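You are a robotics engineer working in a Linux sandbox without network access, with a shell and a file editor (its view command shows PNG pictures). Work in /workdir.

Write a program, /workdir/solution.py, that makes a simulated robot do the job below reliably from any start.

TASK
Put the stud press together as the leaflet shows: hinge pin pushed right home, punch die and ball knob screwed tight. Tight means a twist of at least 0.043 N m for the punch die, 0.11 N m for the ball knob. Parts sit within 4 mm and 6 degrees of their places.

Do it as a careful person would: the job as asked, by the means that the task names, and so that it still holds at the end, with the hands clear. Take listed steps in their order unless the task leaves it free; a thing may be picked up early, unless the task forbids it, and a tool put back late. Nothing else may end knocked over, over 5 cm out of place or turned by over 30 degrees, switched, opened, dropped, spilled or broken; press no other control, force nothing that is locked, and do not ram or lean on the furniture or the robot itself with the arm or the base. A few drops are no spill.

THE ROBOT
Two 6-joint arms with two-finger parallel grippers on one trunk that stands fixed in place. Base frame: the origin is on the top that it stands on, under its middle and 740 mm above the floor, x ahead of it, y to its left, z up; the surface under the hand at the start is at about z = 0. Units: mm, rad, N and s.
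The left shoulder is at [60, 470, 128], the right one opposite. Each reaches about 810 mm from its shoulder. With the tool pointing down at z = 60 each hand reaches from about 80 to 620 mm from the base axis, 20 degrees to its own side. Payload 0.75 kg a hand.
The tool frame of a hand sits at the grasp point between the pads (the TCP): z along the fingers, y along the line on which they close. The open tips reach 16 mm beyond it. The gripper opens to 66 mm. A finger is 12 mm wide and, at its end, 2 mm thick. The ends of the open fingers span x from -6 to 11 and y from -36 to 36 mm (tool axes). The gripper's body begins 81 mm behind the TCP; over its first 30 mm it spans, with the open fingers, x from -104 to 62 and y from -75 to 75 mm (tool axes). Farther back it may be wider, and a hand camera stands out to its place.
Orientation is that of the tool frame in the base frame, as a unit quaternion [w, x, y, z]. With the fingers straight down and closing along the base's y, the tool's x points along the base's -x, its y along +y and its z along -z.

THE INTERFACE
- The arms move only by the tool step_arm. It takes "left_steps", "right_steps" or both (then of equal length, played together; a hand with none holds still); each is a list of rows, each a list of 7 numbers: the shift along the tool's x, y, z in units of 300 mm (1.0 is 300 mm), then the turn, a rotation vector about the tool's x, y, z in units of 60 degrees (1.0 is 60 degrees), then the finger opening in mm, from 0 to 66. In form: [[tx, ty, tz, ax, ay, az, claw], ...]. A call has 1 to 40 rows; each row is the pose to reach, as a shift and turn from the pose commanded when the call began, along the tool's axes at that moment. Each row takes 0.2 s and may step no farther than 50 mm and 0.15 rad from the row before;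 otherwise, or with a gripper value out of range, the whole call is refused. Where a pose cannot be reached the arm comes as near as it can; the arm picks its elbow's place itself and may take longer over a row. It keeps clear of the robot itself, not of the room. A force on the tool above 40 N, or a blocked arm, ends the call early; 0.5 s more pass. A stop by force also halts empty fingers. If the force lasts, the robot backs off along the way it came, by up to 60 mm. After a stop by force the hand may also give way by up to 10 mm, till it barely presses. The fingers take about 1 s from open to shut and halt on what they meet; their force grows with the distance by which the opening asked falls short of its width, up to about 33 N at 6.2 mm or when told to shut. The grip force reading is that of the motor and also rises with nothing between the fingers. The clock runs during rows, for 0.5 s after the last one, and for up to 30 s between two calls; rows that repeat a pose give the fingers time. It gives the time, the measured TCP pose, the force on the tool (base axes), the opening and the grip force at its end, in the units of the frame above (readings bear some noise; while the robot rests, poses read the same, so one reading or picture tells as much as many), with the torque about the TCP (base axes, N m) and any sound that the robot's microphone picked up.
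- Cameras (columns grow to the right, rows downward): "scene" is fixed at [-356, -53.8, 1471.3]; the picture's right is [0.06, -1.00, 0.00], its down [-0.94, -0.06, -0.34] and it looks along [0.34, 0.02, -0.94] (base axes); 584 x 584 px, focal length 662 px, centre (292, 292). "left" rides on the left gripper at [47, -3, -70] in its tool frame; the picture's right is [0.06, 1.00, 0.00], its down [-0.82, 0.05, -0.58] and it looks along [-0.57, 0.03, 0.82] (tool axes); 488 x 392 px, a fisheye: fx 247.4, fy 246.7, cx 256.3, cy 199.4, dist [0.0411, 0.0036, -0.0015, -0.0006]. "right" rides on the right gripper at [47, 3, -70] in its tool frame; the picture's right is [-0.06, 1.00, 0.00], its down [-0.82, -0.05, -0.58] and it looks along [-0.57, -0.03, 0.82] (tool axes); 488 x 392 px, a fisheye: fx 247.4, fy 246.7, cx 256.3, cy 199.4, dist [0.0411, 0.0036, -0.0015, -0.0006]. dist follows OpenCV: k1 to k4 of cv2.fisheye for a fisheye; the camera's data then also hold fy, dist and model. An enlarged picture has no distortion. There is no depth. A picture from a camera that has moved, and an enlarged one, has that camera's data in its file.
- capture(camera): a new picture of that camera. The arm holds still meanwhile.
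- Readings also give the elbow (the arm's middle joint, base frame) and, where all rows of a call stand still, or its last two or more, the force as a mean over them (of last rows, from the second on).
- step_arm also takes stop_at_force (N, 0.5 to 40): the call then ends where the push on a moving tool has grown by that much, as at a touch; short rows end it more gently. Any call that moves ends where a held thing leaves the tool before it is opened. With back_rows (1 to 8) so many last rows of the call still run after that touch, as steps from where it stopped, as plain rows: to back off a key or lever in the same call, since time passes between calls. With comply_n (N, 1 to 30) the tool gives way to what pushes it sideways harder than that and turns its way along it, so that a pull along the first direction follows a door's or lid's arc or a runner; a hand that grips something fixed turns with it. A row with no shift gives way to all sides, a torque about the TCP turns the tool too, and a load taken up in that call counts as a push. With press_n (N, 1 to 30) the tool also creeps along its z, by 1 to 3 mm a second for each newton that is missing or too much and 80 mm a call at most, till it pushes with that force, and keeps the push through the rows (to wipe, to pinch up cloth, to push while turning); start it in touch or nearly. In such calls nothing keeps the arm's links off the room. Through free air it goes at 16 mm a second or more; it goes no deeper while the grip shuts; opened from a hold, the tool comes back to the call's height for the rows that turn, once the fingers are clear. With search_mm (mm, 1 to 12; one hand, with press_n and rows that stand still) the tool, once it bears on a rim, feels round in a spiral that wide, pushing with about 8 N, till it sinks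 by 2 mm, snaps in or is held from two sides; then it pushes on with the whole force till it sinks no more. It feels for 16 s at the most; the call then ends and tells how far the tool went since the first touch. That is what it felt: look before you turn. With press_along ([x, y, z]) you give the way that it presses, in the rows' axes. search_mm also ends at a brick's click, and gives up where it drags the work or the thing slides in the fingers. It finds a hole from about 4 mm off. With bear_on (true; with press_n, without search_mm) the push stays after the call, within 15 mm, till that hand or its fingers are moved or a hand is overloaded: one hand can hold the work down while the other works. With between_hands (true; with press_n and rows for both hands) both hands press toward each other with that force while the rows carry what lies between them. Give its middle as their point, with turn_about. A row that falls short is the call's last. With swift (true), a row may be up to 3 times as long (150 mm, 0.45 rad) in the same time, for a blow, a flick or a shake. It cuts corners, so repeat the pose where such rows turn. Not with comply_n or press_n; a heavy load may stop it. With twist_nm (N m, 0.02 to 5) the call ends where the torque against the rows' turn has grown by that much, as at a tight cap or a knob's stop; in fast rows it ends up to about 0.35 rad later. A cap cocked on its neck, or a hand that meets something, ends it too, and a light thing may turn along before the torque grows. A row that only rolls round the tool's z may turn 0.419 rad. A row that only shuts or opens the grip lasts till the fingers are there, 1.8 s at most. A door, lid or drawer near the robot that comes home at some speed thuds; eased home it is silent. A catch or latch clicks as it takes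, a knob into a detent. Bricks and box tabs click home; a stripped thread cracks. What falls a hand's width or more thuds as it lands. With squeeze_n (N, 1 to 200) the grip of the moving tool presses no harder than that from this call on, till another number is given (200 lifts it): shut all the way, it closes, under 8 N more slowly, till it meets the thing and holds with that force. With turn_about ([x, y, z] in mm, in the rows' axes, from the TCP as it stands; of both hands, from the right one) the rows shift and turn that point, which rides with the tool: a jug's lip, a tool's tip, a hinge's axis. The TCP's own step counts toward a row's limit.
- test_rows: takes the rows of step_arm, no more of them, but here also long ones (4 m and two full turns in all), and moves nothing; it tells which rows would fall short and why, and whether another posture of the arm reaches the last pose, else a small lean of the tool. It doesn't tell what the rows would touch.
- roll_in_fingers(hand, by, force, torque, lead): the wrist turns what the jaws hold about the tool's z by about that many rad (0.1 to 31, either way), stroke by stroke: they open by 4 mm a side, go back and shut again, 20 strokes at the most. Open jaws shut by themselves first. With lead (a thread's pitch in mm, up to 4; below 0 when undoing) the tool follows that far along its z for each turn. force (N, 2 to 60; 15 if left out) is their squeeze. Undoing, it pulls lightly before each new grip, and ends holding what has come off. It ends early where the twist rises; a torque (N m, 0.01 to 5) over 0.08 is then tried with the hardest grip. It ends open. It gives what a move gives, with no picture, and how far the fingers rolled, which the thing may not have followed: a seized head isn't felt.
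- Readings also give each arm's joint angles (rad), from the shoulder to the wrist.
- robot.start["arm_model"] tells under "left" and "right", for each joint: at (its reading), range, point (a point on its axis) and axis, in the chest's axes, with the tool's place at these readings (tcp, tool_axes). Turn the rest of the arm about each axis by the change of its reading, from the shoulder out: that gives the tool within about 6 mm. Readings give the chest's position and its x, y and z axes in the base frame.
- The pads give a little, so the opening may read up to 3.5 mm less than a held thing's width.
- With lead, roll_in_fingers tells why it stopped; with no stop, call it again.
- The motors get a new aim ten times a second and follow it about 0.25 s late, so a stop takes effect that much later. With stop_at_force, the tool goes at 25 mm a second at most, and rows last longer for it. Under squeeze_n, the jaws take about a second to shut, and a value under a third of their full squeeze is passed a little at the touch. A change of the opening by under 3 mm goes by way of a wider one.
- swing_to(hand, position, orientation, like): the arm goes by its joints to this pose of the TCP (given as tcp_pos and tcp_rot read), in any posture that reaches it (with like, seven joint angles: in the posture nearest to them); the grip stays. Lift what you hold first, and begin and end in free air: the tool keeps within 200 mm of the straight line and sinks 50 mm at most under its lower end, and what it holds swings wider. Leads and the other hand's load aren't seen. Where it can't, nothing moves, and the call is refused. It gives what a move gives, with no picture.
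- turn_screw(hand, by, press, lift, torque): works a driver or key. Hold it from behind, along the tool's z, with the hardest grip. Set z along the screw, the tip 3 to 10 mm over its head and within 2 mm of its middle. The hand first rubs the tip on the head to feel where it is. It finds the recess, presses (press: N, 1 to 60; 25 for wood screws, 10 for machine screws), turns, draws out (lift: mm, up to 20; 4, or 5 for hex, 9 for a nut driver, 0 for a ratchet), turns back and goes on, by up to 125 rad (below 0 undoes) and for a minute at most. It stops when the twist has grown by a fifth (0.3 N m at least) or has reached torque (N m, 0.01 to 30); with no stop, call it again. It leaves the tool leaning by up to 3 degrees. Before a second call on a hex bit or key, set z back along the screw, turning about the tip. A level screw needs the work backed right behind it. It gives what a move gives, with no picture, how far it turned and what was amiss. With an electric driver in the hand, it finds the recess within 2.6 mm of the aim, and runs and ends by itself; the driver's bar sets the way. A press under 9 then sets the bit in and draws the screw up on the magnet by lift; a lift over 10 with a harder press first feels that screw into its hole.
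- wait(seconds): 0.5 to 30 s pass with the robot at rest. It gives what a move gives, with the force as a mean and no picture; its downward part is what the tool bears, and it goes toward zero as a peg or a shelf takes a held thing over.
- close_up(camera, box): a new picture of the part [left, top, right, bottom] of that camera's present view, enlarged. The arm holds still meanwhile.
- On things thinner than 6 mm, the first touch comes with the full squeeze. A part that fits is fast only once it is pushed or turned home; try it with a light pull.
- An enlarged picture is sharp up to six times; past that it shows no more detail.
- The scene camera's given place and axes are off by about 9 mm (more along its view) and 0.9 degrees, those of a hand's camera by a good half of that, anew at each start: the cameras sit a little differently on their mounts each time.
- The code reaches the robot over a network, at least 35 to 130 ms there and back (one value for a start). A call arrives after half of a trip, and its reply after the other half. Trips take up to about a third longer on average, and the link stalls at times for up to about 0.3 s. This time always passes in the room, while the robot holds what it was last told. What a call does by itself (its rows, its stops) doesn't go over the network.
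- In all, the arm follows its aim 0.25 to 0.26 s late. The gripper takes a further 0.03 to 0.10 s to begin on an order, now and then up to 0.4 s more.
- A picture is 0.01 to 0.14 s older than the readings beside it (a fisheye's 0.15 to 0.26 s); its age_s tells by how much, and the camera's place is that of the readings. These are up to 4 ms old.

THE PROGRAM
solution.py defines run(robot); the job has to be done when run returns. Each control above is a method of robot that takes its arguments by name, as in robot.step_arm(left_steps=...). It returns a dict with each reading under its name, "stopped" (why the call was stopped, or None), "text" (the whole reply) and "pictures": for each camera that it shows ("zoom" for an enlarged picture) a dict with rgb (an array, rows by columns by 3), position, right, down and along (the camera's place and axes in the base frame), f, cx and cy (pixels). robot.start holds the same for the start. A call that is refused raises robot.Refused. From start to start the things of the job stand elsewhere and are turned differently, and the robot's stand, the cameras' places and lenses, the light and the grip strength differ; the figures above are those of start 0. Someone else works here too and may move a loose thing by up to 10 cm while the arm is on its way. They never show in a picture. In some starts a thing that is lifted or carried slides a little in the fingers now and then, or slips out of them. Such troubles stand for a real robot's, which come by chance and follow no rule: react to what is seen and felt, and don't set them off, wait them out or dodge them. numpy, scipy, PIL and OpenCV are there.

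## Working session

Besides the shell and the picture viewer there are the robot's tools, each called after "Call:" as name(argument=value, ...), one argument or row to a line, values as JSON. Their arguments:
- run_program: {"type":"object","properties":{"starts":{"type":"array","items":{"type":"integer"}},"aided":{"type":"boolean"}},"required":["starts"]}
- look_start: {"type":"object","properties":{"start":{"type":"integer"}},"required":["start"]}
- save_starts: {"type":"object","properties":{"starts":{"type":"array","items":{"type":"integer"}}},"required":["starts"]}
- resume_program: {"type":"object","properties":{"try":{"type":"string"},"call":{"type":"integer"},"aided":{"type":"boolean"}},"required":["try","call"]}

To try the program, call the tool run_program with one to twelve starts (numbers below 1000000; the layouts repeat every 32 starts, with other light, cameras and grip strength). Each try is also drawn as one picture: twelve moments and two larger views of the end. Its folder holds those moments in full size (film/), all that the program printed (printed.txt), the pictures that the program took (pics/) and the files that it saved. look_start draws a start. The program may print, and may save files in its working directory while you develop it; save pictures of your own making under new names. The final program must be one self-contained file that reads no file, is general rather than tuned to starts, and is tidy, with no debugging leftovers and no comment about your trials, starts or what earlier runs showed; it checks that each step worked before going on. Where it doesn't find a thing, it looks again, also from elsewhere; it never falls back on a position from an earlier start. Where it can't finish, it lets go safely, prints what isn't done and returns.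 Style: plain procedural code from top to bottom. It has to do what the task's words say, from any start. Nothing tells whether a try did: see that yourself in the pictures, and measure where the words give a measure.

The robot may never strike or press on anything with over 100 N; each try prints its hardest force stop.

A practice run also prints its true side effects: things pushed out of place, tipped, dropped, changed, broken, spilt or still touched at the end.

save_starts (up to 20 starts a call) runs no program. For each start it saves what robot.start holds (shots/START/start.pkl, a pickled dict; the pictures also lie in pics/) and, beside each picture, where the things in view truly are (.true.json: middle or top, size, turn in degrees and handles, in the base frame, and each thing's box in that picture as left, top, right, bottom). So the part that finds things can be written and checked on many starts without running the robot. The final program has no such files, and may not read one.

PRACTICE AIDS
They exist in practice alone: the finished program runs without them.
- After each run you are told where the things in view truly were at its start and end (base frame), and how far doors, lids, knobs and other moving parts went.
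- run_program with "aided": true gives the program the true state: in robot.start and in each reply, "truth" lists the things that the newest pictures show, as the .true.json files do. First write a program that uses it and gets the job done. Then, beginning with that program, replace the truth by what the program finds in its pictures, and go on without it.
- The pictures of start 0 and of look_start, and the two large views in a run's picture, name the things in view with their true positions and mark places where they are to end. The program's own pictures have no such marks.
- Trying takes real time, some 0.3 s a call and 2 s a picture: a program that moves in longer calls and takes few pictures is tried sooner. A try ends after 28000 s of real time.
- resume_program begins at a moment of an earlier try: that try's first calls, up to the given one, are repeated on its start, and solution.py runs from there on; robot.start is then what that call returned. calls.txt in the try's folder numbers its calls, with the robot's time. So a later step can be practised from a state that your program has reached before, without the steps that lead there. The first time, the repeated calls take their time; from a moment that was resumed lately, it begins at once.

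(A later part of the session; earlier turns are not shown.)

```bash
cd /workdir; cat src/g_sight.py src/i_hold.py
```

```text
# ---------------------------------------------------------------- looking, and learning the arms' errors

CAMERA = shift(47, 0, -70) @ turn(EY, -35 * DEG) @ turn(EZ, np.pi / 2)
ARM_NOISE = np.diag([0.25] * 3 + [0.0012] * 3) ** 2
survey = SimpleNamespace(sightings=[], stands=[], doubt=np.diag(np.tile(ARM_DOUBT, 2) ** 2))


def as_view(hand, picture):
    """A picture with the posture in which it was taken."""
    arm = arms[hand]
    told = pose(np.stack([picture["right"], picture["down"], picture["along"]], 1), picture["position"])
    lens = {key: picture[key] for key in ("f", "fy", "cx", "cy", "dist", "model") if key in picture}
    if not hasattr(arm, "mount"):
        arm.mount = inv(ideal_pose(hand, arm.q)) @ pose(rotation(rotvec(told)), told[:3, 3])
        arm.lens, arm.size = lens, np.array(picture["rgb"].shape[1::-1])
    return dict(rgb=balanced(picture["rgb"], arm.greens), lens=lens, hand=hand, q=arm.q, gap=arm.gap)


def snap(hand):
    return as_view(hand, link.robot.capture(camera=hand)["pictures"][hand])


def zoom(hand, point, radius):
    """An enlarged picture of a ball round the point."""
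    arm = arms[hand]
    X = apply(inv(tool_pose(hand) @ mount_pose(hand)), point)
    half = np.clip(arm.lens["f"] * radius / norm(X), 42, 190)
    middle = np.clip(project(dict(lens=arm.lens), X), half, arm.size - half)
    box = np.round([*middle - half, *middle + half]).tolist()
    return as_view(hand, link.robot.close_up(camera=hand, box=box)["pictures"]["zoom"])


def mount_pose(hand):
    return nudge(arms[hand].mount, arms[hand].errors[-6:])


def camera_pose(view):
    return tool_pose(view["hand"], view["q"]) @ mount_pose(view["hand"])


def camera_rates(view, point):
    """The camera's pose, and how each of the arm's errors moves a point that it sees."""
    T, rates = chain_pose(view["hand"], view["q"], arms[view["hand"]].errors)
    camera = T @ mount_pose(view["hand"])
    from_camera = carry(point - camera[:3, 3])
    rates = np.hstack([carry(point - T[:3, 3]) @ rates, from_camera @ np.kron(np.eye(2), T[:3, :3])])
    both = np.zeros((6, len(survey.doubt)))
    first = HANDS.index(view["hand"]) * len(ARM_DOUBT)
    both[:, first:first + len(ARM_DOUBT)] = rates
    return camera, both, from_camera @ ARM_NOISE @ from_camera.T


def stand_rates(index):
    """How x, y and yaw of one of the frame's stands move it."""
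    rates = np.zeros((6, len(survey.doubt)))
    rates[[0, 1, 5], 2 * len(ARM_DOUBT) + 3 * index + np.arange(3)] = 1
    return rates


def new_stand(T, mm, rad):
    """Notes that the frame now stands near T."""
    survey.stands.append(np.array([T[0, 3], T[1, 3], azimuth(T[:3, 0])]))
    survey.doubt = np.pad(survey.doubt, (0, 3))
    survey.doubt[-3:, -3:] = np.diag([mm, mm, rad]) ** 2
    world["frame"] = standing(T[0, 3], T[1, 3], 0, azimuth(T[:3, 0]))


def adjust():
    """Finds the errors of both arms and the frame's stands that explain all sightings best."""
    belief = 1 / np.append(np.tile(ARM_DOUBT, 2), [100, 100, 1] * len(survey.stands)) ** 2
    for _ in range(4):
        A = np.diag(belief)
        b = -belief * np.pad(np.append(*(arms[hand].errors for hand in HANDS)), (0, 3 * len(survey.stands)))
        for seen in survey.sightings:
            x, y, yaw = survey.stands[seen["stand"]]
            T = standing(x, y, 0, yaw)
            camera, rates, noise = camera_rates(seen, T[:3, 3])
            rates = stand_rates(seen["stand"]) - rates
            miss = offset(T, camera @ seen["pose"])
            weight = np.linalg.solve(np.eye(6) + seen["gained"] @ noise, seen["gained"])
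            weight = weight / (1 + seen.get("misfit", 0) / 30)
            A, b = A + rates.T @ weight @ rates, b + rates.T @ weight @ miss
            seen["terms"] = rates, miss, weight
        survey.doubt = np.linalg.inv(A)
        step = survey.doubt @ b
        for seen in survey.sightings:
            rates, miss, weight = seen.pop("terms")
            seen["misfit"] = (miss - rates @ step) @ weight @ (miss - rates @ step)
        for hand, part in zip(HANDS, step[:2 * len(ARM_DOUBT)].reshape(2, -1)):
            arms[hand].errors = arms[hand].errors + part
        survey.stands = list(survey.stands + step[2 * len(ARM_DOUBT):].reshape(-1, 3))
    x, y, yaw = survey.stands[-1]
    world["frame"] = standing(x, y, 0, yaw)


def screens(view, skip=()):
    """What may hide a thing in the view: the fingers, what they hold, the other arm and the known things."""
    arm, solids = arms[view["hand"]], finger_solids(view["gap"])
    if arm.held and arm.held not in skip:
        solids += placed(MODELS[arm.held]["solids"], arm.grip)
    solids = placed(solids, tool_pose(view["hand"], view["q"])) + ROOM[2:]
    for name, T in world.items():
        if name not in skip:
            solids += placed(MODELS[name]["solids"], T)
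    return solids + arm_solids(other(view["hand"]), skip)


def outline_score(view, camera, tinted, model, T, shifts, reach):
    """For T moved by each shift: how much more of the tint lies just inside its outline than outside."""
    points, _, out = contour(model, apply(inv(T), camera[:3, 3]))
    every = len(points) // 100 + 1
    points, out = apply(T, points[::every]), out[::every] @ T[:3, :3].T
    sides = points + shifts[:, None] + np.reshape([-reach, reach], (2, 1, 1, 1)) * out
    uv = project(view, apply(inv(camera), sides.reshape(-1, 3)).reshape(sides.shape))
    inside, outside = sample(tinted, uv)
    return np.mean((inside - outside) * in_picture(view, uv[1]), -1)


def grid(span, pitch, T=np.eye(4)):
    """Shifts that cover a square in the xy plane of T."""
    steps = np.arange(-(span // pitch), span // pitch + 1) * pitch
    return np.stack(np.meshgrid(steps, steps, 0), -1).reshape(-1, 3) @ T[:3, :3].T


def facing(camera, point):
    """A pose whose xy plane lies across the camera's line of sight to the point."""
    return aimed(point - camera[:3, 3], (0.3, 0.5, 0.7))


def outline_search(view, model, guesses, span):
    """Each guess shifted over the table to where its outline suits the model's tint best; the best first."""
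    camera, tinted = camera_pose(view), cv2.GaussianBlur(model["tint"](view["rgb"]), (0, 0), 2.0)
    found = []
    for T in guesses:
        for shifts, reach in ((grid(span, 10), 6.3), (grid(16, 4), 4.3)):
            scores = outline_score(view, camera, tinted, model, T, shifts, reach)
            T = moved(T, *shifts[scores.argmax()])
        found.append((scores.max(), T))
    return [T for _, T in sorted(found, key=lambda item: -item[0])]


def fit_frame(view, T):
    """Fits the frame's outline in the view, starting from T. Returns a sighting."""
    camera, rates, noise = camera_rates(view, T[:3, 3])
    rates = stand_rates(len(survey.stands) - 1) - rates
    doubt = 2 * (rates @ survey.doubt @ rates.T + noise)
    middle = apply(T, (-40, 0, 100))
    spread = np.sqrt(np.trace((carry(middle - T[:3, 3]) @ doubt @ carry(middle - T[:3, 3]).T)[:3, :3]))
    if spread > 4:
        shifts = grid(min(2 * spread, 45), 3, facing(camera, middle))
        tinted = cv2.GaussianBlur(blue(view["rgb"]), (0, 0), 1.5)
        T = moved(T, *shifts[outline_score(view, camera, tinted, FRAME_OUTLINE, T, shifts, 4).argmax()])
    reaches = [reach for reach in (11, 8, 6, 6, 4) if reach < 2 * spread + 3] + [3, 2.5, 1.5]
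    T, gained, share = fit_edges([view], [camera], [screens(view, ["frame"])], FRAME_OUTLINE, T, doubt, reaches)
    miss = offset(world["frame"], T)
    surprise = miss @ gained @ np.linalg.solve(np.eye(6) + doubt @ gained, miss)
    return dict(hand=view["hand"], q=view["q"], pose=inv(camera) @ T, gained=gained, share=share,
                stand=len(survey.stands) - 1, good=share > 0.6 and surprise < 25)


def sight_frame(view):
    """Learns from the frame's outline in the view. Tells whether it was where it should be."""
    seen = fit_frame(view, world["frame"])
    if seen["good"]:
        survey.sightings.append(seen)
        adjust()
    return seen["good"]


def search_frame(view, guesses, span):
    """Looks for the frame round the guesses and, if it is there, takes that as its stand."""
    new_stand(guesses[0], 20, 0.12)
    fits = []
    for T in outline_search(view, FRAME_OUTLINE, guesses, span)[:6]:
        world["frame"] = T
        fits.append((fit_frame(view, T), T))
    seen, T = max(fits, key=lambda fit: fit[0]["share"] * fit[0]["good"])
    survey.stands[-1][:] = T[0, 3], T[1, 3], azimuth(T[:3, 0])
    if seen["good"] and seen["share"] > 0.7:
        survey.sightings.append(seen)
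        adjust()
        return True
    del world["frame"]
    return False


def viewpoints(hand, target, distances, elevations, count=300, above=6.0):
    """Random tool poses whose camera shows the target so many degrees above its axis, and what each costs."""
    dice = link.dice
    rise = dice.uniform(*elevations, count) * DEG
    away = heading(dice.uniform(-np.pi, np.pi, count)) * np.cos(rise)[:, None] + np.outer(np.sin(rise), EZ)
    away[:, :2] += 0.3 * unit(SHOULDER[hand] - target)[..., :2] * np.cos(rise)[:, None]
    eyes = target + unit(away) * dice.uniform(*distances, (count, 1))
    poses = aimed(target - eyes, dice.normal(size=(count, 3)), eyes) @ turn(EX, -above * DEG) @ inv(CAMERA)
    cost = rate_poses(hand, poses[:, None], surroundings(hand), load=load_of(hand), want=30, need=20)
    cost += 1.5 * np.abs(rough_joints(hand, poses) - arms[hand].q).max(1)
    return poses[np.isfinite(cost)], cost[np.isfinite(cost)]


def study_frame(hand, count):
    """Looks at the frame from the sides that tell most about the arm's errors. Tells how often it fitted."""
    fitted = 0
    for _ in range(count):
        middle = apply(world["frame"], (-40, 0, 100))
        poses, cost = viewpoints(hand, middle, (230, 300), (10, 65))
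        for i, T in enumerate(poses):
            _, rates, noise = camera_rates(dict(hand=hand, q=rough_joints(hand, T)), middle)
            rates = stand_rates(len(survey.stands) - 1) - rates
            cost[i] -= 2.5 * np.linalg.slogdet(rates @ survey.doubt @ rates.T + 2 * noise)[1]
        go_to_best(hand, poses, cost, rest=2)
        fitted += sight_frame(snap(hand))
    return fitted


def find_frame(hand):
    """Looks at the middle of the table, from one side after another, until the frame is found."""
    world.pop("frame", None)
    guesses = standing(200, 0, 0, np.arange(0, 360, 10) * DEG) @ inv(FRAME_MIDDLE)
    for _ in range(6):
        go_to_best(hand, *viewpoints(hand, np.array([200, 0, 90]), (330, 380), (30, 50)), rest=2)
        if search_frame(snap(hand), guesses, 140):
            return
    raise Setback("the frame was not found")


def find_leaflet():
    """Finds the leaflet's stand, so that the arms can keep clear of it."""
    model, guesses = MODELS["leaflet"], standing(350, 0, 0, np.arange(-20, 21, 4) * DEG)
    doubt = np.diag([10, 10, 1, 0.005, 0.005, 0.05]) ** 2
    for hand in HANDS * 3:
        poses, cost = viewpoints(hand, np.array([400, 0, 120]), (400, 480), (30, 60), 600, 12)
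        go_to_best(hand, poses, cost + 0.05 * np.abs((poses @ CAMERA)[:, :2, 3] - (80, 0)).sum(1), rest=2)
        view = snap(hand)
        park(hand)
        fits = [fit_edges([view], [camera_pose(view)], [screens(view)], model, T, doubt, (12, 8, 6, 4, 3), 1.5)
                for T in outline_search(view, model, guesses, 170)[:3]]
        T, _, share = max(fits, key=lambda fit: fit[2])
        if share > 0.6:
            world["leaflet"] = T
            return
    raise Setback("the leaflet was not found")


# ---------------------------------------------------------------- taking and holding

SPINS = turn(EZ, np.arange(0, 360, 10) * DEG)


def round_grasps(height, leans, short):
    """Tool poses in a round part's axes: at that height on its axis, leaning from it by each angle.

    A lean above 0 has the camera on the upper side. The TCP stays `short` mm before the axis.
    """
    return shift(0, 0, height) @ turn(EY, np.pi + np.asarray(leans) * DEG) @ shift(0, 0, -short)


def approach(tools):
    """Each tool pose with the poses that lead up to it."""
    return np.stack([tools, back(tools, 20), back(tools, 45)], 1)


def choose_grasp(hand, name, grasps, opening, width, place, ways=(0,), skip=(), spins=SPINS):
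    """The tool pose in which to take a part, so that it can also be brought to its place.

    `place` is where the part has to go, from each of the `ways` (mm along its axis).
    """
    solids, later = surroundings(hand, [name]), obstacles([name, *skip])
    best, best_cost = None, np.inf
    for grasp in grasps:
        tools = world[name] @ spins @ grasp
        cost = rate_poses(hand, approach(tools), solids, opening, want=8, need=0.5)
        if cost.min() < best_cost:
            tools_there = place @ spins[:, None] @ shift(0, 0, np.array(ways)) @ grasp
            cost += rate_poses(hand, tools_there, later, width + 8, want=8, need=0.5).min()
        if cost.min() < best_cost:
            best, best_cost = tools[cost.argmin()], cost.min()
    return best, best_cost


def reach_in(hand, tool):
    """Brings the open fingers from just before a tool pose to it."""
    slide(hand, back(tool, 8), 10)
    settle(hand, back(tool, 8), 1.2, 3)
    slide(hand, tool, 4)
    settle(hand, tool, 1.0, 3)


def take(hand, name, tool, opening):
    """Closes the fingers on a part at this tool pose, after a last look at it."""
    arm, model, T = arms[hand], MODELS[name], world[name]
    travel(hand, back(tool, 45), opening=opening)
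    settle(hand, back(tool, 45), 2.5, 2)
    view = zoom(hand, apply(T, model["middle"]), model["radius"] + 12)
    seen, share = home_in(name, [view], [T], grid(4, 1), np.diag([3, 3, 0.5, 0.004, 0.004, 0.03]) ** 2, slack=0.3)
    if share < 0.45:
        del world[name]
        raise Setback(f"the {name} is not where it was")
    tool, world[name] = seen @ inv(T) @ tool, seen
    reach_in(hand, tool)
    before = tool_pose(hand)
    drive(hand, [], 0, rest=1)
    arm.held, arm.grip = name, inv(before) @ world.pop(name)
    arm.grip[1, 3] = 0


def held_pose(hand):
    return tool_pose(hand) @ arms[hand].grip


def anchored(view, name):
    """The camera's pose as the edges of a known thing in the view tell it, and the share of them found."""
    camera, T = camera_pose(view), world[name]
    aim = apply(camera, pixel_rays(view, np.array(view["rgb"].shape[1::-1]) / 2))
    doubt = np.diag([2.0] * 3 + [0.003] * 3) ** 2
    seen, share = home_in(name, [view], [T], grid(4, 0.8, facing(camera, aim)), doubt, slack=0.01)
    return T @ inv(seen) @ camera, share


def gauge(hand, views, anchor):
    """Measures in the views where the held part is, against a thing that stands fast. Tells the share found."""
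    arm, tool = arms[hand], tool_pose(hand)
    cameras, shares = zip(*(anchored(view, anchor) for view in views))
    axes = carry(tool[:3, :3] @ arm.grip[:3, 3]) @ np.kron(np.eye(2), tool[:3, :3])
    doubt = axes @ np.diag([2.5, 1.5, 2.5, 0.02, 0.1, 0.02]) ** 2 @ axes.T
    pivot = tool @ shift(0, 0, 8)
    guesses = pivot @ turn(EY, np.array([0, -5, 5]) * DEG) @ inv(pivot) @ tool @ arm.grip
    shifts = np.vstack([grid(4, 1.3, tool @ SIDEWAYS) + y * tool[:3, 1] for y in (-1.3, 0, 1.3)])
    T, share = home_in(arm.held, views, guesses, shifts, doubt, list(cameras), slack=0.15)
    arm.grip = inv(tool) @ T
    return share, shares


def tool_for(hand, place, gap=0.0):
    """The tool pose that has the held round part at its place, drawn back along its axis by the gap."""
    T = aimed(place[:3, 2], held_pose(hand)[:3, 0], place[:3, 3])
    return T @ shift(0, 0, gap) @ inv(arms[hand].grip)


def bring(hand, place, gap, ways, skip=()):
    """Carries the held round part to a gap before its place, spun so that the hand has room along the `ways`."""
    arm = arms[hand]
    tools = place @ SPINS[:, None] @ shift(0, 0, np.array([gap, *ways])) @ inv(arm.grip)
    cost = rate_poses(hand, tools, surroundings(hand, skip), arm.gap + 8, want=10, need=0)
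    go_to_best(hand, tools[:, 0], cost)


def let_go(hand, opening):
    """Takes the strain off the arm, opens the fingers and draws them back."""
    arm = arms[hand]
    slide(hand, tool_pose(hand), 5, lean=True)
    if arm.held:
        world[arm.held], arm.held = held_pose(hand), None
    set_fingers(hand, opening)
    slide(hand, back(tool_pose(hand), 40), 8)


def line_up(hand, place, gap, mouth, anchor="frame", radius=38):
    """Holds the part a gap before its place, as both hands' cameras see it. `mouth` is where it goes in."""
    arm, watcher = arms[hand], other(hand)
    settle(hand, tool_for(hand, place, gap), 1.5, 3, pivot=arm.grip)
    own = dict(hand=hand, q=arm.q)
    points = mouth + np.outer([2, 6, 12, 20], place[:3, 2])
    go_and_see(watcher, points, (130, 190), (5, 35), [arm.held], [own], 80)
    for _ in range(3):
        views = [zoom(side, points[1], radius) for side in (hand, watcher)]
        gauge(hand, views, anchor)
        target = tool_for(hand, place, gap)
        miss = offset(held_pose(hand), target @ arm.grip)
        settle(hand, target, 0.5, 5, 1 - 0.7 * np.abs(place[:3, 2]), arm.grip)
        if norm(miss[:3]) < 2.5 and norm(miss[3:]) < 0.04:
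            return
```

```bash
cd /workdir; cat src/h_search.py src/j_frame.py
```

```text
# ---------------------------------------------------------------- finding things

CELL = 2.4
PLAN_X, PLAN_Y = np.arange(-140, 480, CELL), np.arange(-450, 480, CELL)
SWEEP_ABOVE, SWEEP_WIDTH = 19.0, 0.48
SURE = 0.6


def sight_worth(sight):
    """How much a view is worth for a spot on the table, by its steepness and nearness."""
    return ramp(unit(sight)[..., 2], 0.5, 0.8) * ramp(norm(sight), 560, 300)


def sweep(hand, views, centre):
    """Looks down on the part of the table round the centre that the views show least."""
    spots = np.stack(np.meshgrid(PLAN_X[15:-45:6], PLAN_Y[15:-10:6], 12), -1).reshape(-1, 3)
    solids = ROOM[2:] + [solid for name, T in world.items() for solid in placed(MODELS[name]["solids"], T)]
    spots = spots[distance_to(solids, spots, 10) > 1]
    need = 0.06 + 0.94 * ramp(norm(spots[:, :2] - centre[:2]), 290, 120)
    for view in views:
        camera = camera_pose(view)
        shown = in_picture(view, project(view, apply(inv(camera), spots)), 15)
        shown &= ray_depth(screens(view), camera[:3, 3], spots) > 1
        need *= 1 - 0.75 * shown * sight_worth(camera[:3, 3] - spots)
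    targets = spots[link.dice.choice(len(spots), 400, p=need ** 2 / np.sum(need ** 2))]
    poses, cost = viewpoints(hand, targets, (260, 320), (58, 88), 400, SWEEP_ABOVE)
    poses, cost = poses[np.argsort(cost)[:60]], np.sort(cost)[:60]
    axes, gain = poses @ CAMERA @ turn(EX, SWEEP_ABOVE * DEG), []
    for axis in axes:
        X = apply(inv(axis), spots)
        shown = (np.abs(X[:, :2]).max(1) < SWEEP_WIDTH * X[:, 2]) & (ray_depth(solids, axis[:3, 3], spots) > 1)
        gain.append(np.sum(need ** 2 * shown * sight_worth(axis[:3, 3] - spots)))
    best = go_to_best(hand, poses, cost - 25 * np.array(gain) / max(gain, default=1), opening=66, rest=2)
    views.append(zoom(hand, apply(axes[best], 300 * EZ), 300 * SWEEP_WIDTH))


def unexplained(view, name):
    """A coarse picture of how far the view is free, and a mask without the edges of known things."""
    rows, columns = view["rgb"].shape[:2]
    uv = np.stack(np.meshgrid(np.arange(0, columns, 4), np.arange(0, rows, 4)), -1)
    camera, solids = camera_pose(view), screens(view, [name])
    eye = camera[:3, 3]
    depth = ray_depth(solids, eye, apply(camera, pixel_rays(view, uv).reshape(-1, 3))).reshape(uv.shape[:2])
    heed = np.ones((rows, columns), np.float32)
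    for known, T in world.items():
        if known != name:
            points, along, _ = contour(MODELS[known], apply(inv(T), eye))
            shown = ray_depth(solids, eye, apply(T, points)) > 0.98
            strokes = points[shown, None] + np.array([[-2.5], [2.5]]) * along[shown, None]
            strokes = project(view, apply(inv(camera) @ T, strokes))
            cv2.polylines(heed, np.int32(strokes[np.abs(strokes).max((1, 2)) < 999].round()), False, 0, 4)
    return np.minimum(depth, 3000).astype(np.float32), heed


def plan(views, masks, height, colours):
    """What the views agree on at this height: twelve layers of level edges, and one for each colour."""
    points = np.stack(np.meshgrid(PLAN_X, PLAN_Y, height), -1).reshape(len(PLAN_Y), -1, 3)
    total = np.zeros((12 + len(colours), *points.shape[:2]), np.float32)
    weights = np.full(points.shape[:2], 0.3, np.float32)
    for view, (depth, heed) in zip(views, masks):
        camera = camera_pose(view)
        uv, sight = project(view, apply(inv(camera), points)), camera[:3, 3] - points
        weight = sight_worth(sight) * in_picture(view, uv) * (sample(depth, uv / 4) > norm(sight) - 8)
        rows, columns = np.nonzero(weight)
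        if len(rows):
            rows, columns = slice(rows.min(), rows.max() + 1), slice(columns.min(), columns.max() + 1)
            uv, weight = uv[rows, columns], weight[rows, columns]
            uv = cv2.warpAffine(uv, 2 * np.eye(2, 3), (2 * uv.shape[1], 2 * len(uv)), borderMode=cv2.BORDER_REPLICATE)
            rgb = sample(cv2.blur(view["rgb"], (3, 3)), uv)
            total[:12, rows, columns] += edge_layers(rgb, 2, sample(heed, uv))[:, ::2, ::2] * weight
            for layer, (colour, _) in zip(total[12:], colours):
                layer[rows, columns] += colour(rgb[::2, ::2]) * weight
            weights[rows, columns] += weight
    return np.pad(total / weights, ((0, 0), (100, 100), (100, 100)))


def ground_heights(skip):
    """The height of the known things over each cell of the plan."""
    cells = np.stack(np.meshgrid(PLAN_X, PLAN_Y, 0), -1).reshape(-1, 3)
    depth = ray_depth(obstacles(skip, False), 1e6 * EZ, cells)
    return np.float32(1e6 * (1 - depth)).reshape(len(PLAN_Y), -1)


def plan_search(name, views, rests, heights, count):
    """The likeliest poses of a thing, with their scores: one of its `rests`, on ground of one of the heights."""
    model, masks, plans = MODELS[name], [unexplained(view, name) for view in views], {}
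    colours = model.get("colours", [])
    ground, reach = ground_heights([name]), 2 * round(0.6 * model["radius"] / CELL) + 1
    lowest, highest = cv2.erode(ground, np.ones((3, 3))), cv2.dilate(ground, np.ones((reach, reach)))

    def lookup(point, layer):
        height = 4 + 6 * round((point[2] - 4) / 6)
        if height not in plans:
            plans[height] = plan(views, masks, height, colours)
        row, column = 100 + round(point[1] / CELL), 100 + round(point[0] / CELL)
        return plans[height][layer, row:row + len(PLAN_Y), column:column + len(PLAN_X)]

    best, which = np.zeros(ground.shape), np.zeros(ground.shape, int)
    poses = [(moved(T, z=height), height) for height in heights for T in rests]
    for index, (T, height) in enumerate(poses):
        points, along, out = contour(model, apply(inv(T), 1e5 * EZ))
        zone = np.searchsorted([top for _, top in colours], points[:, 2])
        points, along, out = apply(T, points), along @ T[:3, :3].T, out @ T[:3, :3].T
        keep = np.flatnonzero((np.abs(along[:, 2]) < 0.9) & (points[:, 2] < 110 + height))
        keep = keep[np.argsort(azimuth(points[keep] - points[keep].mean(0)))][::len(keep) // 60 + 1]
        sectors = [np.mean([lookup(points[i], layer_of(out[i])) for i in part], 0) for part in np.array_split(keep, 6)]
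        score = np.mean(np.sqrt(np.maximum(sectors, 0)), 0) ** 2
        for k in set(zone[keep]) if colours else ():
            score *= 0.1 + 0.9 * np.mean([lookup(points[i] - 3 * out[i], 12 + k) for i in keep[zone[keep] == k][::3]], 0)
        score *= (lowest < height + 3) & (highest > height - 3)
        which[score > best] = index
        best = np.maximum(best, score)
    peaks = np.argwhere(best >= cv2.dilate(best, np.ones((7, 7))))
    peaks = peaks[np.argsort(-best[tuple(peaks.T)])[:count]]
    return [(best[j, i], moved(poses[which[j, i]][0], PLAN_X[i], PLAN_Y[j])) for j, i in peaks]


def outline_match(view, camera, solids, model, T, shifts, mm):
    """For T moved by each shift: the sum of the edges within so many mm of its outline, and their count."""
    eye, back = camera[:3, 3], inv(camera)
    scale = min(1.0, round(2 / (mm * pixels_per_mm(view, camera, apply(T, model["middle"]))), 1) or 0.1)
    if scale not in view.setdefault("layers", {}):
        small = cv2.resize(view["rgb"], None, fx=scale, fy=scale, interpolation=cv2.INTER_AREA)
        view["layers"][scale] = edge_layers(small, 2)
    layers = view["layers"][scale]
    points, along, _ = contour(model, apply(inv(T), eye))
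    every = len(points) // 120 + 1
    points, along = apply(T, points[::every]), along[::every] @ T[:3, :3].T
    uv = project(view, apply(back, points))
    keep = in_picture(view, uv) & (ray_depth(solids, eye, points) > 0.98)
    layer = (layer_of(project(view, apply(back, points + along)) - uv)[keep] + 6) % 12
    uv = project(view, apply(back, (points[keep] + shifts[:, None]).reshape(-1, 3))).reshape(len(shifts), -1, 2)
    at = np.clip((uv + 0.5) * scale, 0, np.array(layers.shape[:0:-1]) - 1).astype(int)
    return np.sum(layers[layer, at[..., 1], at[..., 0]], 1), keep.sum()


def home_in(name, views, guesses, shifts, doubt, cameras=None, slack=1.0):
    """Fits a thing in the views, from the best of all guesses and shifts. Returns its pose and the share found."""
    model, cameras = MODELS[name], cameras or [camera_pose(view) for view in views]
    solids, starts = [screens(view, [name]) for view in views], []
    for T in guesses:
        sums, counts = zip(*(outline_match(*seen, model, T, shifts, 1.6) for seen in zip(views, cameras, solids)))
        scores = np.sum(sums, 0) / (sum(counts) + 20)
        starts.append((scores.max(), moved(T, *shifts[scores.argmax()])))
    fits = [fit_edges(views, cameras, solids, model, T, doubt, (2.5, 1.8, 1.2, 0.8, 0.6), slack)
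            for _, T in sorted(starts, key=lambda start: -start[0])[:3]]
    T, _, share = max(fits, key=lambda fit: fit[2])
    return T, share


def resting(name, tilt, height, step=360):
    """Poses of a thing tilted about its y with its middle over the origin, turned in steps of so many degrees."""
    T = turn(EY, tilt * DEG) @ shift(*-MODELS[name]["middle"])
    return list(shift(0, 0, height) @ turn(EZ, np.arange(0, 360, step) * DEG) @ T)


# How each thing rests, on ground of which heights.
RESTS = {"die tray": (list(turn(EZ, np.arange(0, 360, 4) * DEG)), [0]),
         "lever tray": (list(turn(EZ, np.arange(0, 360, 4) * DEG)), [0]),
         "lever": (resting("lever", 0, 5, 3), [18]), "ram": ([np.eye(4)], [0, 6]), "punch": ([np.eye(4)], [0, 6]),
         "cup": ([shift(0, 0, -15)], [46]), "spring": ([np.eye(4)], [46]), "knob": ([shift(0, 0, 15)], [0, 6]),
         "pin": (resting("pin", 87, 7, 12), [0, 6, 10])}


def rest_doubt(name):
    """How far a thing that was seen roughly may be from where it seemed to be."""
    lean = 0.15 if name == "pin" else 0.004
    return np.diag([4, 4, 3 if name == "pin" else 1.2, lean, lean, 0.12]) ** 2


def near_poses(name, T):
    """T and the same turned a little about the thing's middle."""
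    middle = pose(p=apply(T, MODELS[name]["middle"]))
    yaws = (0, -2, 2) if MODELS[name]["radius"] > 80 else (0, -6, 6) if abs(T[2, 2]) < 0.7 else (0,)
    tilts = (0, -12, 12) if name == "pin" else (0,)
    level = unit(np.cross(EZ, T[:3, 2]))
    return [middle @ turn(EZ, yaw * DEG) @ turn(level, tilt * DEG) @ inv(middle) @ T for yaw in yaws for tilt in tilts]


def showing(views, name, T, count):
    """The views that show the most of a thing at T."""
    rim, worth = apply(T, MODELS[name]["edges"][::len(MODELS[name]["edges"]) // 40 + 1, :3]), []
    for view in views:
        camera = camera_pose(view)
        shown = in_picture(view, project(view, apply(inv(camera), rim)))
        shown &= ray_depth(screens(view, [name]), camera[:3, 3], rim) > 0.98
        worth.append(shown.mean() * np.sqrt(pixels_per_mm(view, camera, rim.mean(0))))
    return [views[i] for i in np.argsort(worth)[::-1][:count] if worth[i] > 0.3 * max(worth)]


def spot(name, views, rests, heights):
    """Where the views show a thing: the candidates with their scores, the best first."""
    found = []
    for score, T in plan_search(name, views, rests, heights, 1 if "tray" in name else 5):
        best = showing(views, name, T, 4)
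        if score > 0.04 and best:
            T, share = home_in(name, best, near_poses(name, T), grid(4, 1.3), rest_doubt(name))
            found.append((score * share ** 2, score, share, T))
    return sorted(found, key=lambda item: -item[0])


def go_and_see(hand, points, distances, elevations, skip=(), earlier=(), apart=45):
    """Takes the camera to where it sees the points best, so many degrees away from the earlier views."""
    middle = np.mean(points, 0)
    poses, cost = viewpoints(hand, middle, distances, elevations, 500, 14)
    eyes, solids = (poses @ CAMERA)[:, :3, 3], surroundings(hand, ["table", *skip])
    for view in earlier:
        along = np.abs(unit(eyes - middle) @ unit(camera_pose(view)[:3, 3] - middle))
        cost += 30 * ramp(np.arccos(along), apart * DEG, 0)
    order = np.argsort(cost)[:80]
    hidden = np.array([np.mean(ray_depth(solids, eyes[i], points) < 0.99) for i in order])
    go_to_best(hand, poses[order], cost[order] + 40 * hidden, rest=2)


def look_closely(hand, name, T):
    """Looks at a thing from two sides and notes its pose. Tells whether it was there, near T."""
    model, views = MODELS[name], []
    middle, radius = apply(T, model["middle"]), model["radius"] + 18
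    axis = apply(T, np.outer(np.linspace(0.1, 1.9, 7), model["middle"]))
    near = max(165, 2 * radius)
    for _ in range(2):
        go_and_see(hand, axis + 4 * EZ, (near, near + 45), (35, 88), [name], views)
        views.append(zoom(hand, middle, radius))
    T, share = home_in(name, views, near_poses(name, T), grid(8, 1.3), rest_doubt(name))
    if share > SURE:
        world[name] = T
    return share > SURE


def seek(hand, names, centre):
    """Looks over the table round the centre until it has found the things."""
    views, tried = [], []
    for count in range(14):
        sweep(hand, views, centre)
        for name in [name for name in names if name not in world and count >= 2]:
            for _, score, share, T in spot(name, views, *RESTS[name])[:2]:
                middle = apply(T, MODELS[name]["middle"])
                if share > SURE and score > 0.15:
                    world[name] = T
                    centre = middle if "tray" in name else centre
                elif share > 0.45 and count >= 4 and all(n != name or norm(middle - p) > 12 for n, p in tried):
                    tried.append((name, middle))
                    look_closely(hand, name, T)
                if name in world:
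                    break
            if name not in world and "tray" in name:
                break
        if all(name in world for name in names):
            return
    raise Setback("not found: " + ", ".join(name for name in names if name not in world))


# ---------------------------------------------------------------- setting the frame to rights

# The frame is too heavy to lift. It is slid to where both hands reach all of it, and turned about its pivot.
WORK_YAW, WORK_SPOT = -50 * DEG, np.array([180.0, 15.0, 0.0])
PIVOT = shift(-48, 0, 0)
SPANNER_PLAY = 51 * DEG


def footprint(yaws):
    """Points on the rim of the frame's foot, from its pivot, at each of the yaws."""
    rim = FRAME_OUTLINE["edges"][:, :3]
    return apply(turn(EZ, yaws) @ inv(PIVOT), rim[rim[:, 2] < 5][::3] * (1, 1, 0) + 6 * EZ).reshape(-1, 3)


def plan_frame():
    """Where the frame's pivot should go, by what angle to turn it there, and the loose parts in the way."""
    here, yaw = (world["frame"] @ PIVOT)[:3, 3], azimuth(world["frame"][:3, 0])
    loose = [name for name in ("ram", "punch", "pin", "knob") if name in world]
    fixed = obstacles(["frame", "table", *loose])
    short, plans = wrap(WORK_YAW - yaw), []
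    for angle in (short, short - 2 * np.pi * np.sign(short)):
        swept = footprint(yaw + np.linspace(0, angle, int(abs(angle) / 0.15) + 2))
        for spot_ in [here, *(WORK_SPOT + grid(50, 10))]:
            way = [footprint(yaw) + here + (spot_ - here) * share for share in (0.3, 0.6)]
            points = np.vstack([swept + spot_] + way)
            cost = 60 * ramp(distance_to(fixed, swept + spot_, 25).min(), 22, -8) ** 2 + 1.5 * abs(angle)
            cost += 8 * (norm(spot_ - WORK_SPOT) / 40) ** 2 + 0.05 * norm(spot_ - here) + 4 * (norm(spot_ - here) > 0)
            blocking = [name for name in loose
                        if distance_to(placed(MODELS[name]["solids"], world[name]), points, 20).min() < 16]
            plans.append((cost + 12 * len(blocking), spot_, angle, blocking, points))
    return min(plans, key=lambda plan_: plan_[0])[1:]


def refind_frame(hand, guess):
    """Finds the frame again near the guess, after it has moved."""
    guesses = guess @ PIVOT @ turn(EZ, np.arange(-32, 33, 8) * DEG) @ inv(PIVOT)
    for _ in range(3):
        world["frame"] = guess
        go_to_best(hand, *viewpoints(hand, apply(guess, (-40, 0, 100)), (260, 320), (25, 55)), rest=2)
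        del world["frame"]
        if search_frame(snap(hand), guesses, 40):
            return
    find_frame(hand)


def turn_frame(angle):
    """Turns the frame on the spot, with the open fingers as a spanner across its arm."""
    pivot = world["frame"] @ PIVOT
    hand = min(HANDS, key=lambda side: norm(SHOULDER[side] - pivot[:3, 3]))
    roll = angle + np.sign(angle) * SPANNER_PLAY
    tools = pivot @ shift(0, 0, 147) @ turn(EZ, np.array([0, np.pi])) @ turn(EX, np.pi)
    ends = rough_joints(hand, tools)[:, 5, None] - [0, roll]
    tool = tools[go_to_best(hand, back(tools, 45), np.abs(ends).max(1), opening=66)]
    settle(hand, back(tool, 45), 2, 3)
    slide(hand, tool, 10)
    for part in np.linspace(0, roll, int(abs(roll) / 0.9) + 2)[1:]:
        sunk = tool[2, 3] + tool_pose(hand, arms[hand].goal)[2, 3] - tool_pose(hand)[2, 3]
        slide(hand, moved(tool, z=max(sunk - tool[2, 3], -10)) @ turn(EZ, -part), 15, lean=True)
    slide(hand, tool_pose(hand) @ turn(EZ, np.sign(angle) * (SPANNER_PLAY - 0.05)), 15)
    guess = standing(*tool_pose(hand)[:2, 3], 0, azimuth(pivot[:3, 0]) + angle) @ inv(PIVOT)
    slide(hand, back(tool_pose(hand), 45), 10)
    refind_frame(hand, guess)
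    park(hand)


def drag_frame(way):
    """Slides the frame by its anvil, low enough not to tip it."""
    tools = (world["frame"] @ SPINS[:, None] @ round_grasps(27, [-45, -55], 9)).reshape(-1, 4, 4)
    costs = {}
    for hand in HANDS:
        costs[hand] = rate_poses(hand, approach(tools), surroundings(hand), 56, want=8, need=0.5)
        costs[hand] += rate_poses(hand, approach(moved(tools, *way)), surroundings(hand, ["frame"]), 56, need=3)
        costs[hand] += 0.2 * np.abs(tools[:, :3, 1] @ way)
    hand = min(HANDS, key=lambda side: costs[side].min())
    tool = tools[go_to_best(hand, back(tools, 45), costs[hand], opening=56)]
    settle(hand, back(tool, 45), 2.5, 2)
    reach_in(hand, tool)
    drive(hand, [], 0, rest=1)
    start = aim = tool_pose(hand)
    for _ in range(10):
        left = way - (tool_pose(hand) - start)[:3, 3] * (1, 1, 0)
        if norm(left) < 6 or norm((aim - tool_pose(hand))[:3, 3]) > 70 or arms[hand].gap < 30:
            break
        aim = moved(aim, *unit(left) * min(norm(left) + 4, 20))
        if slide(hand, aim, 5, lean=True)["stopped"]:
            break
    gone = (tool_pose(hand) - start)[:3, 3] * (1, 1, 0)
    guess = moved(world["frame"] @ turn(EZ, 0.0075 * gone @ world["frame"][:3, 1]), *gone)
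    let_go(hand, 56)
    refind_frame(hand, guess)
    park(hand)


def set_frame():
    """Brings the frame to its working stand."""
    for _ in range(8):
        spot_, angle, blocking, _ = plan_frame()
        way = spot_ - (world["frame"] @ PIVOT)[:3, 3]
        if blocking:
            raise Setback(f"in the way: {blocking}")
        elif norm(way) > 14:
            drag_frame(way)
        elif abs(angle) > 7 * DEG:
            turn_frame(np.clip(angle, -1.8, 1.8))
        else:
            return
```

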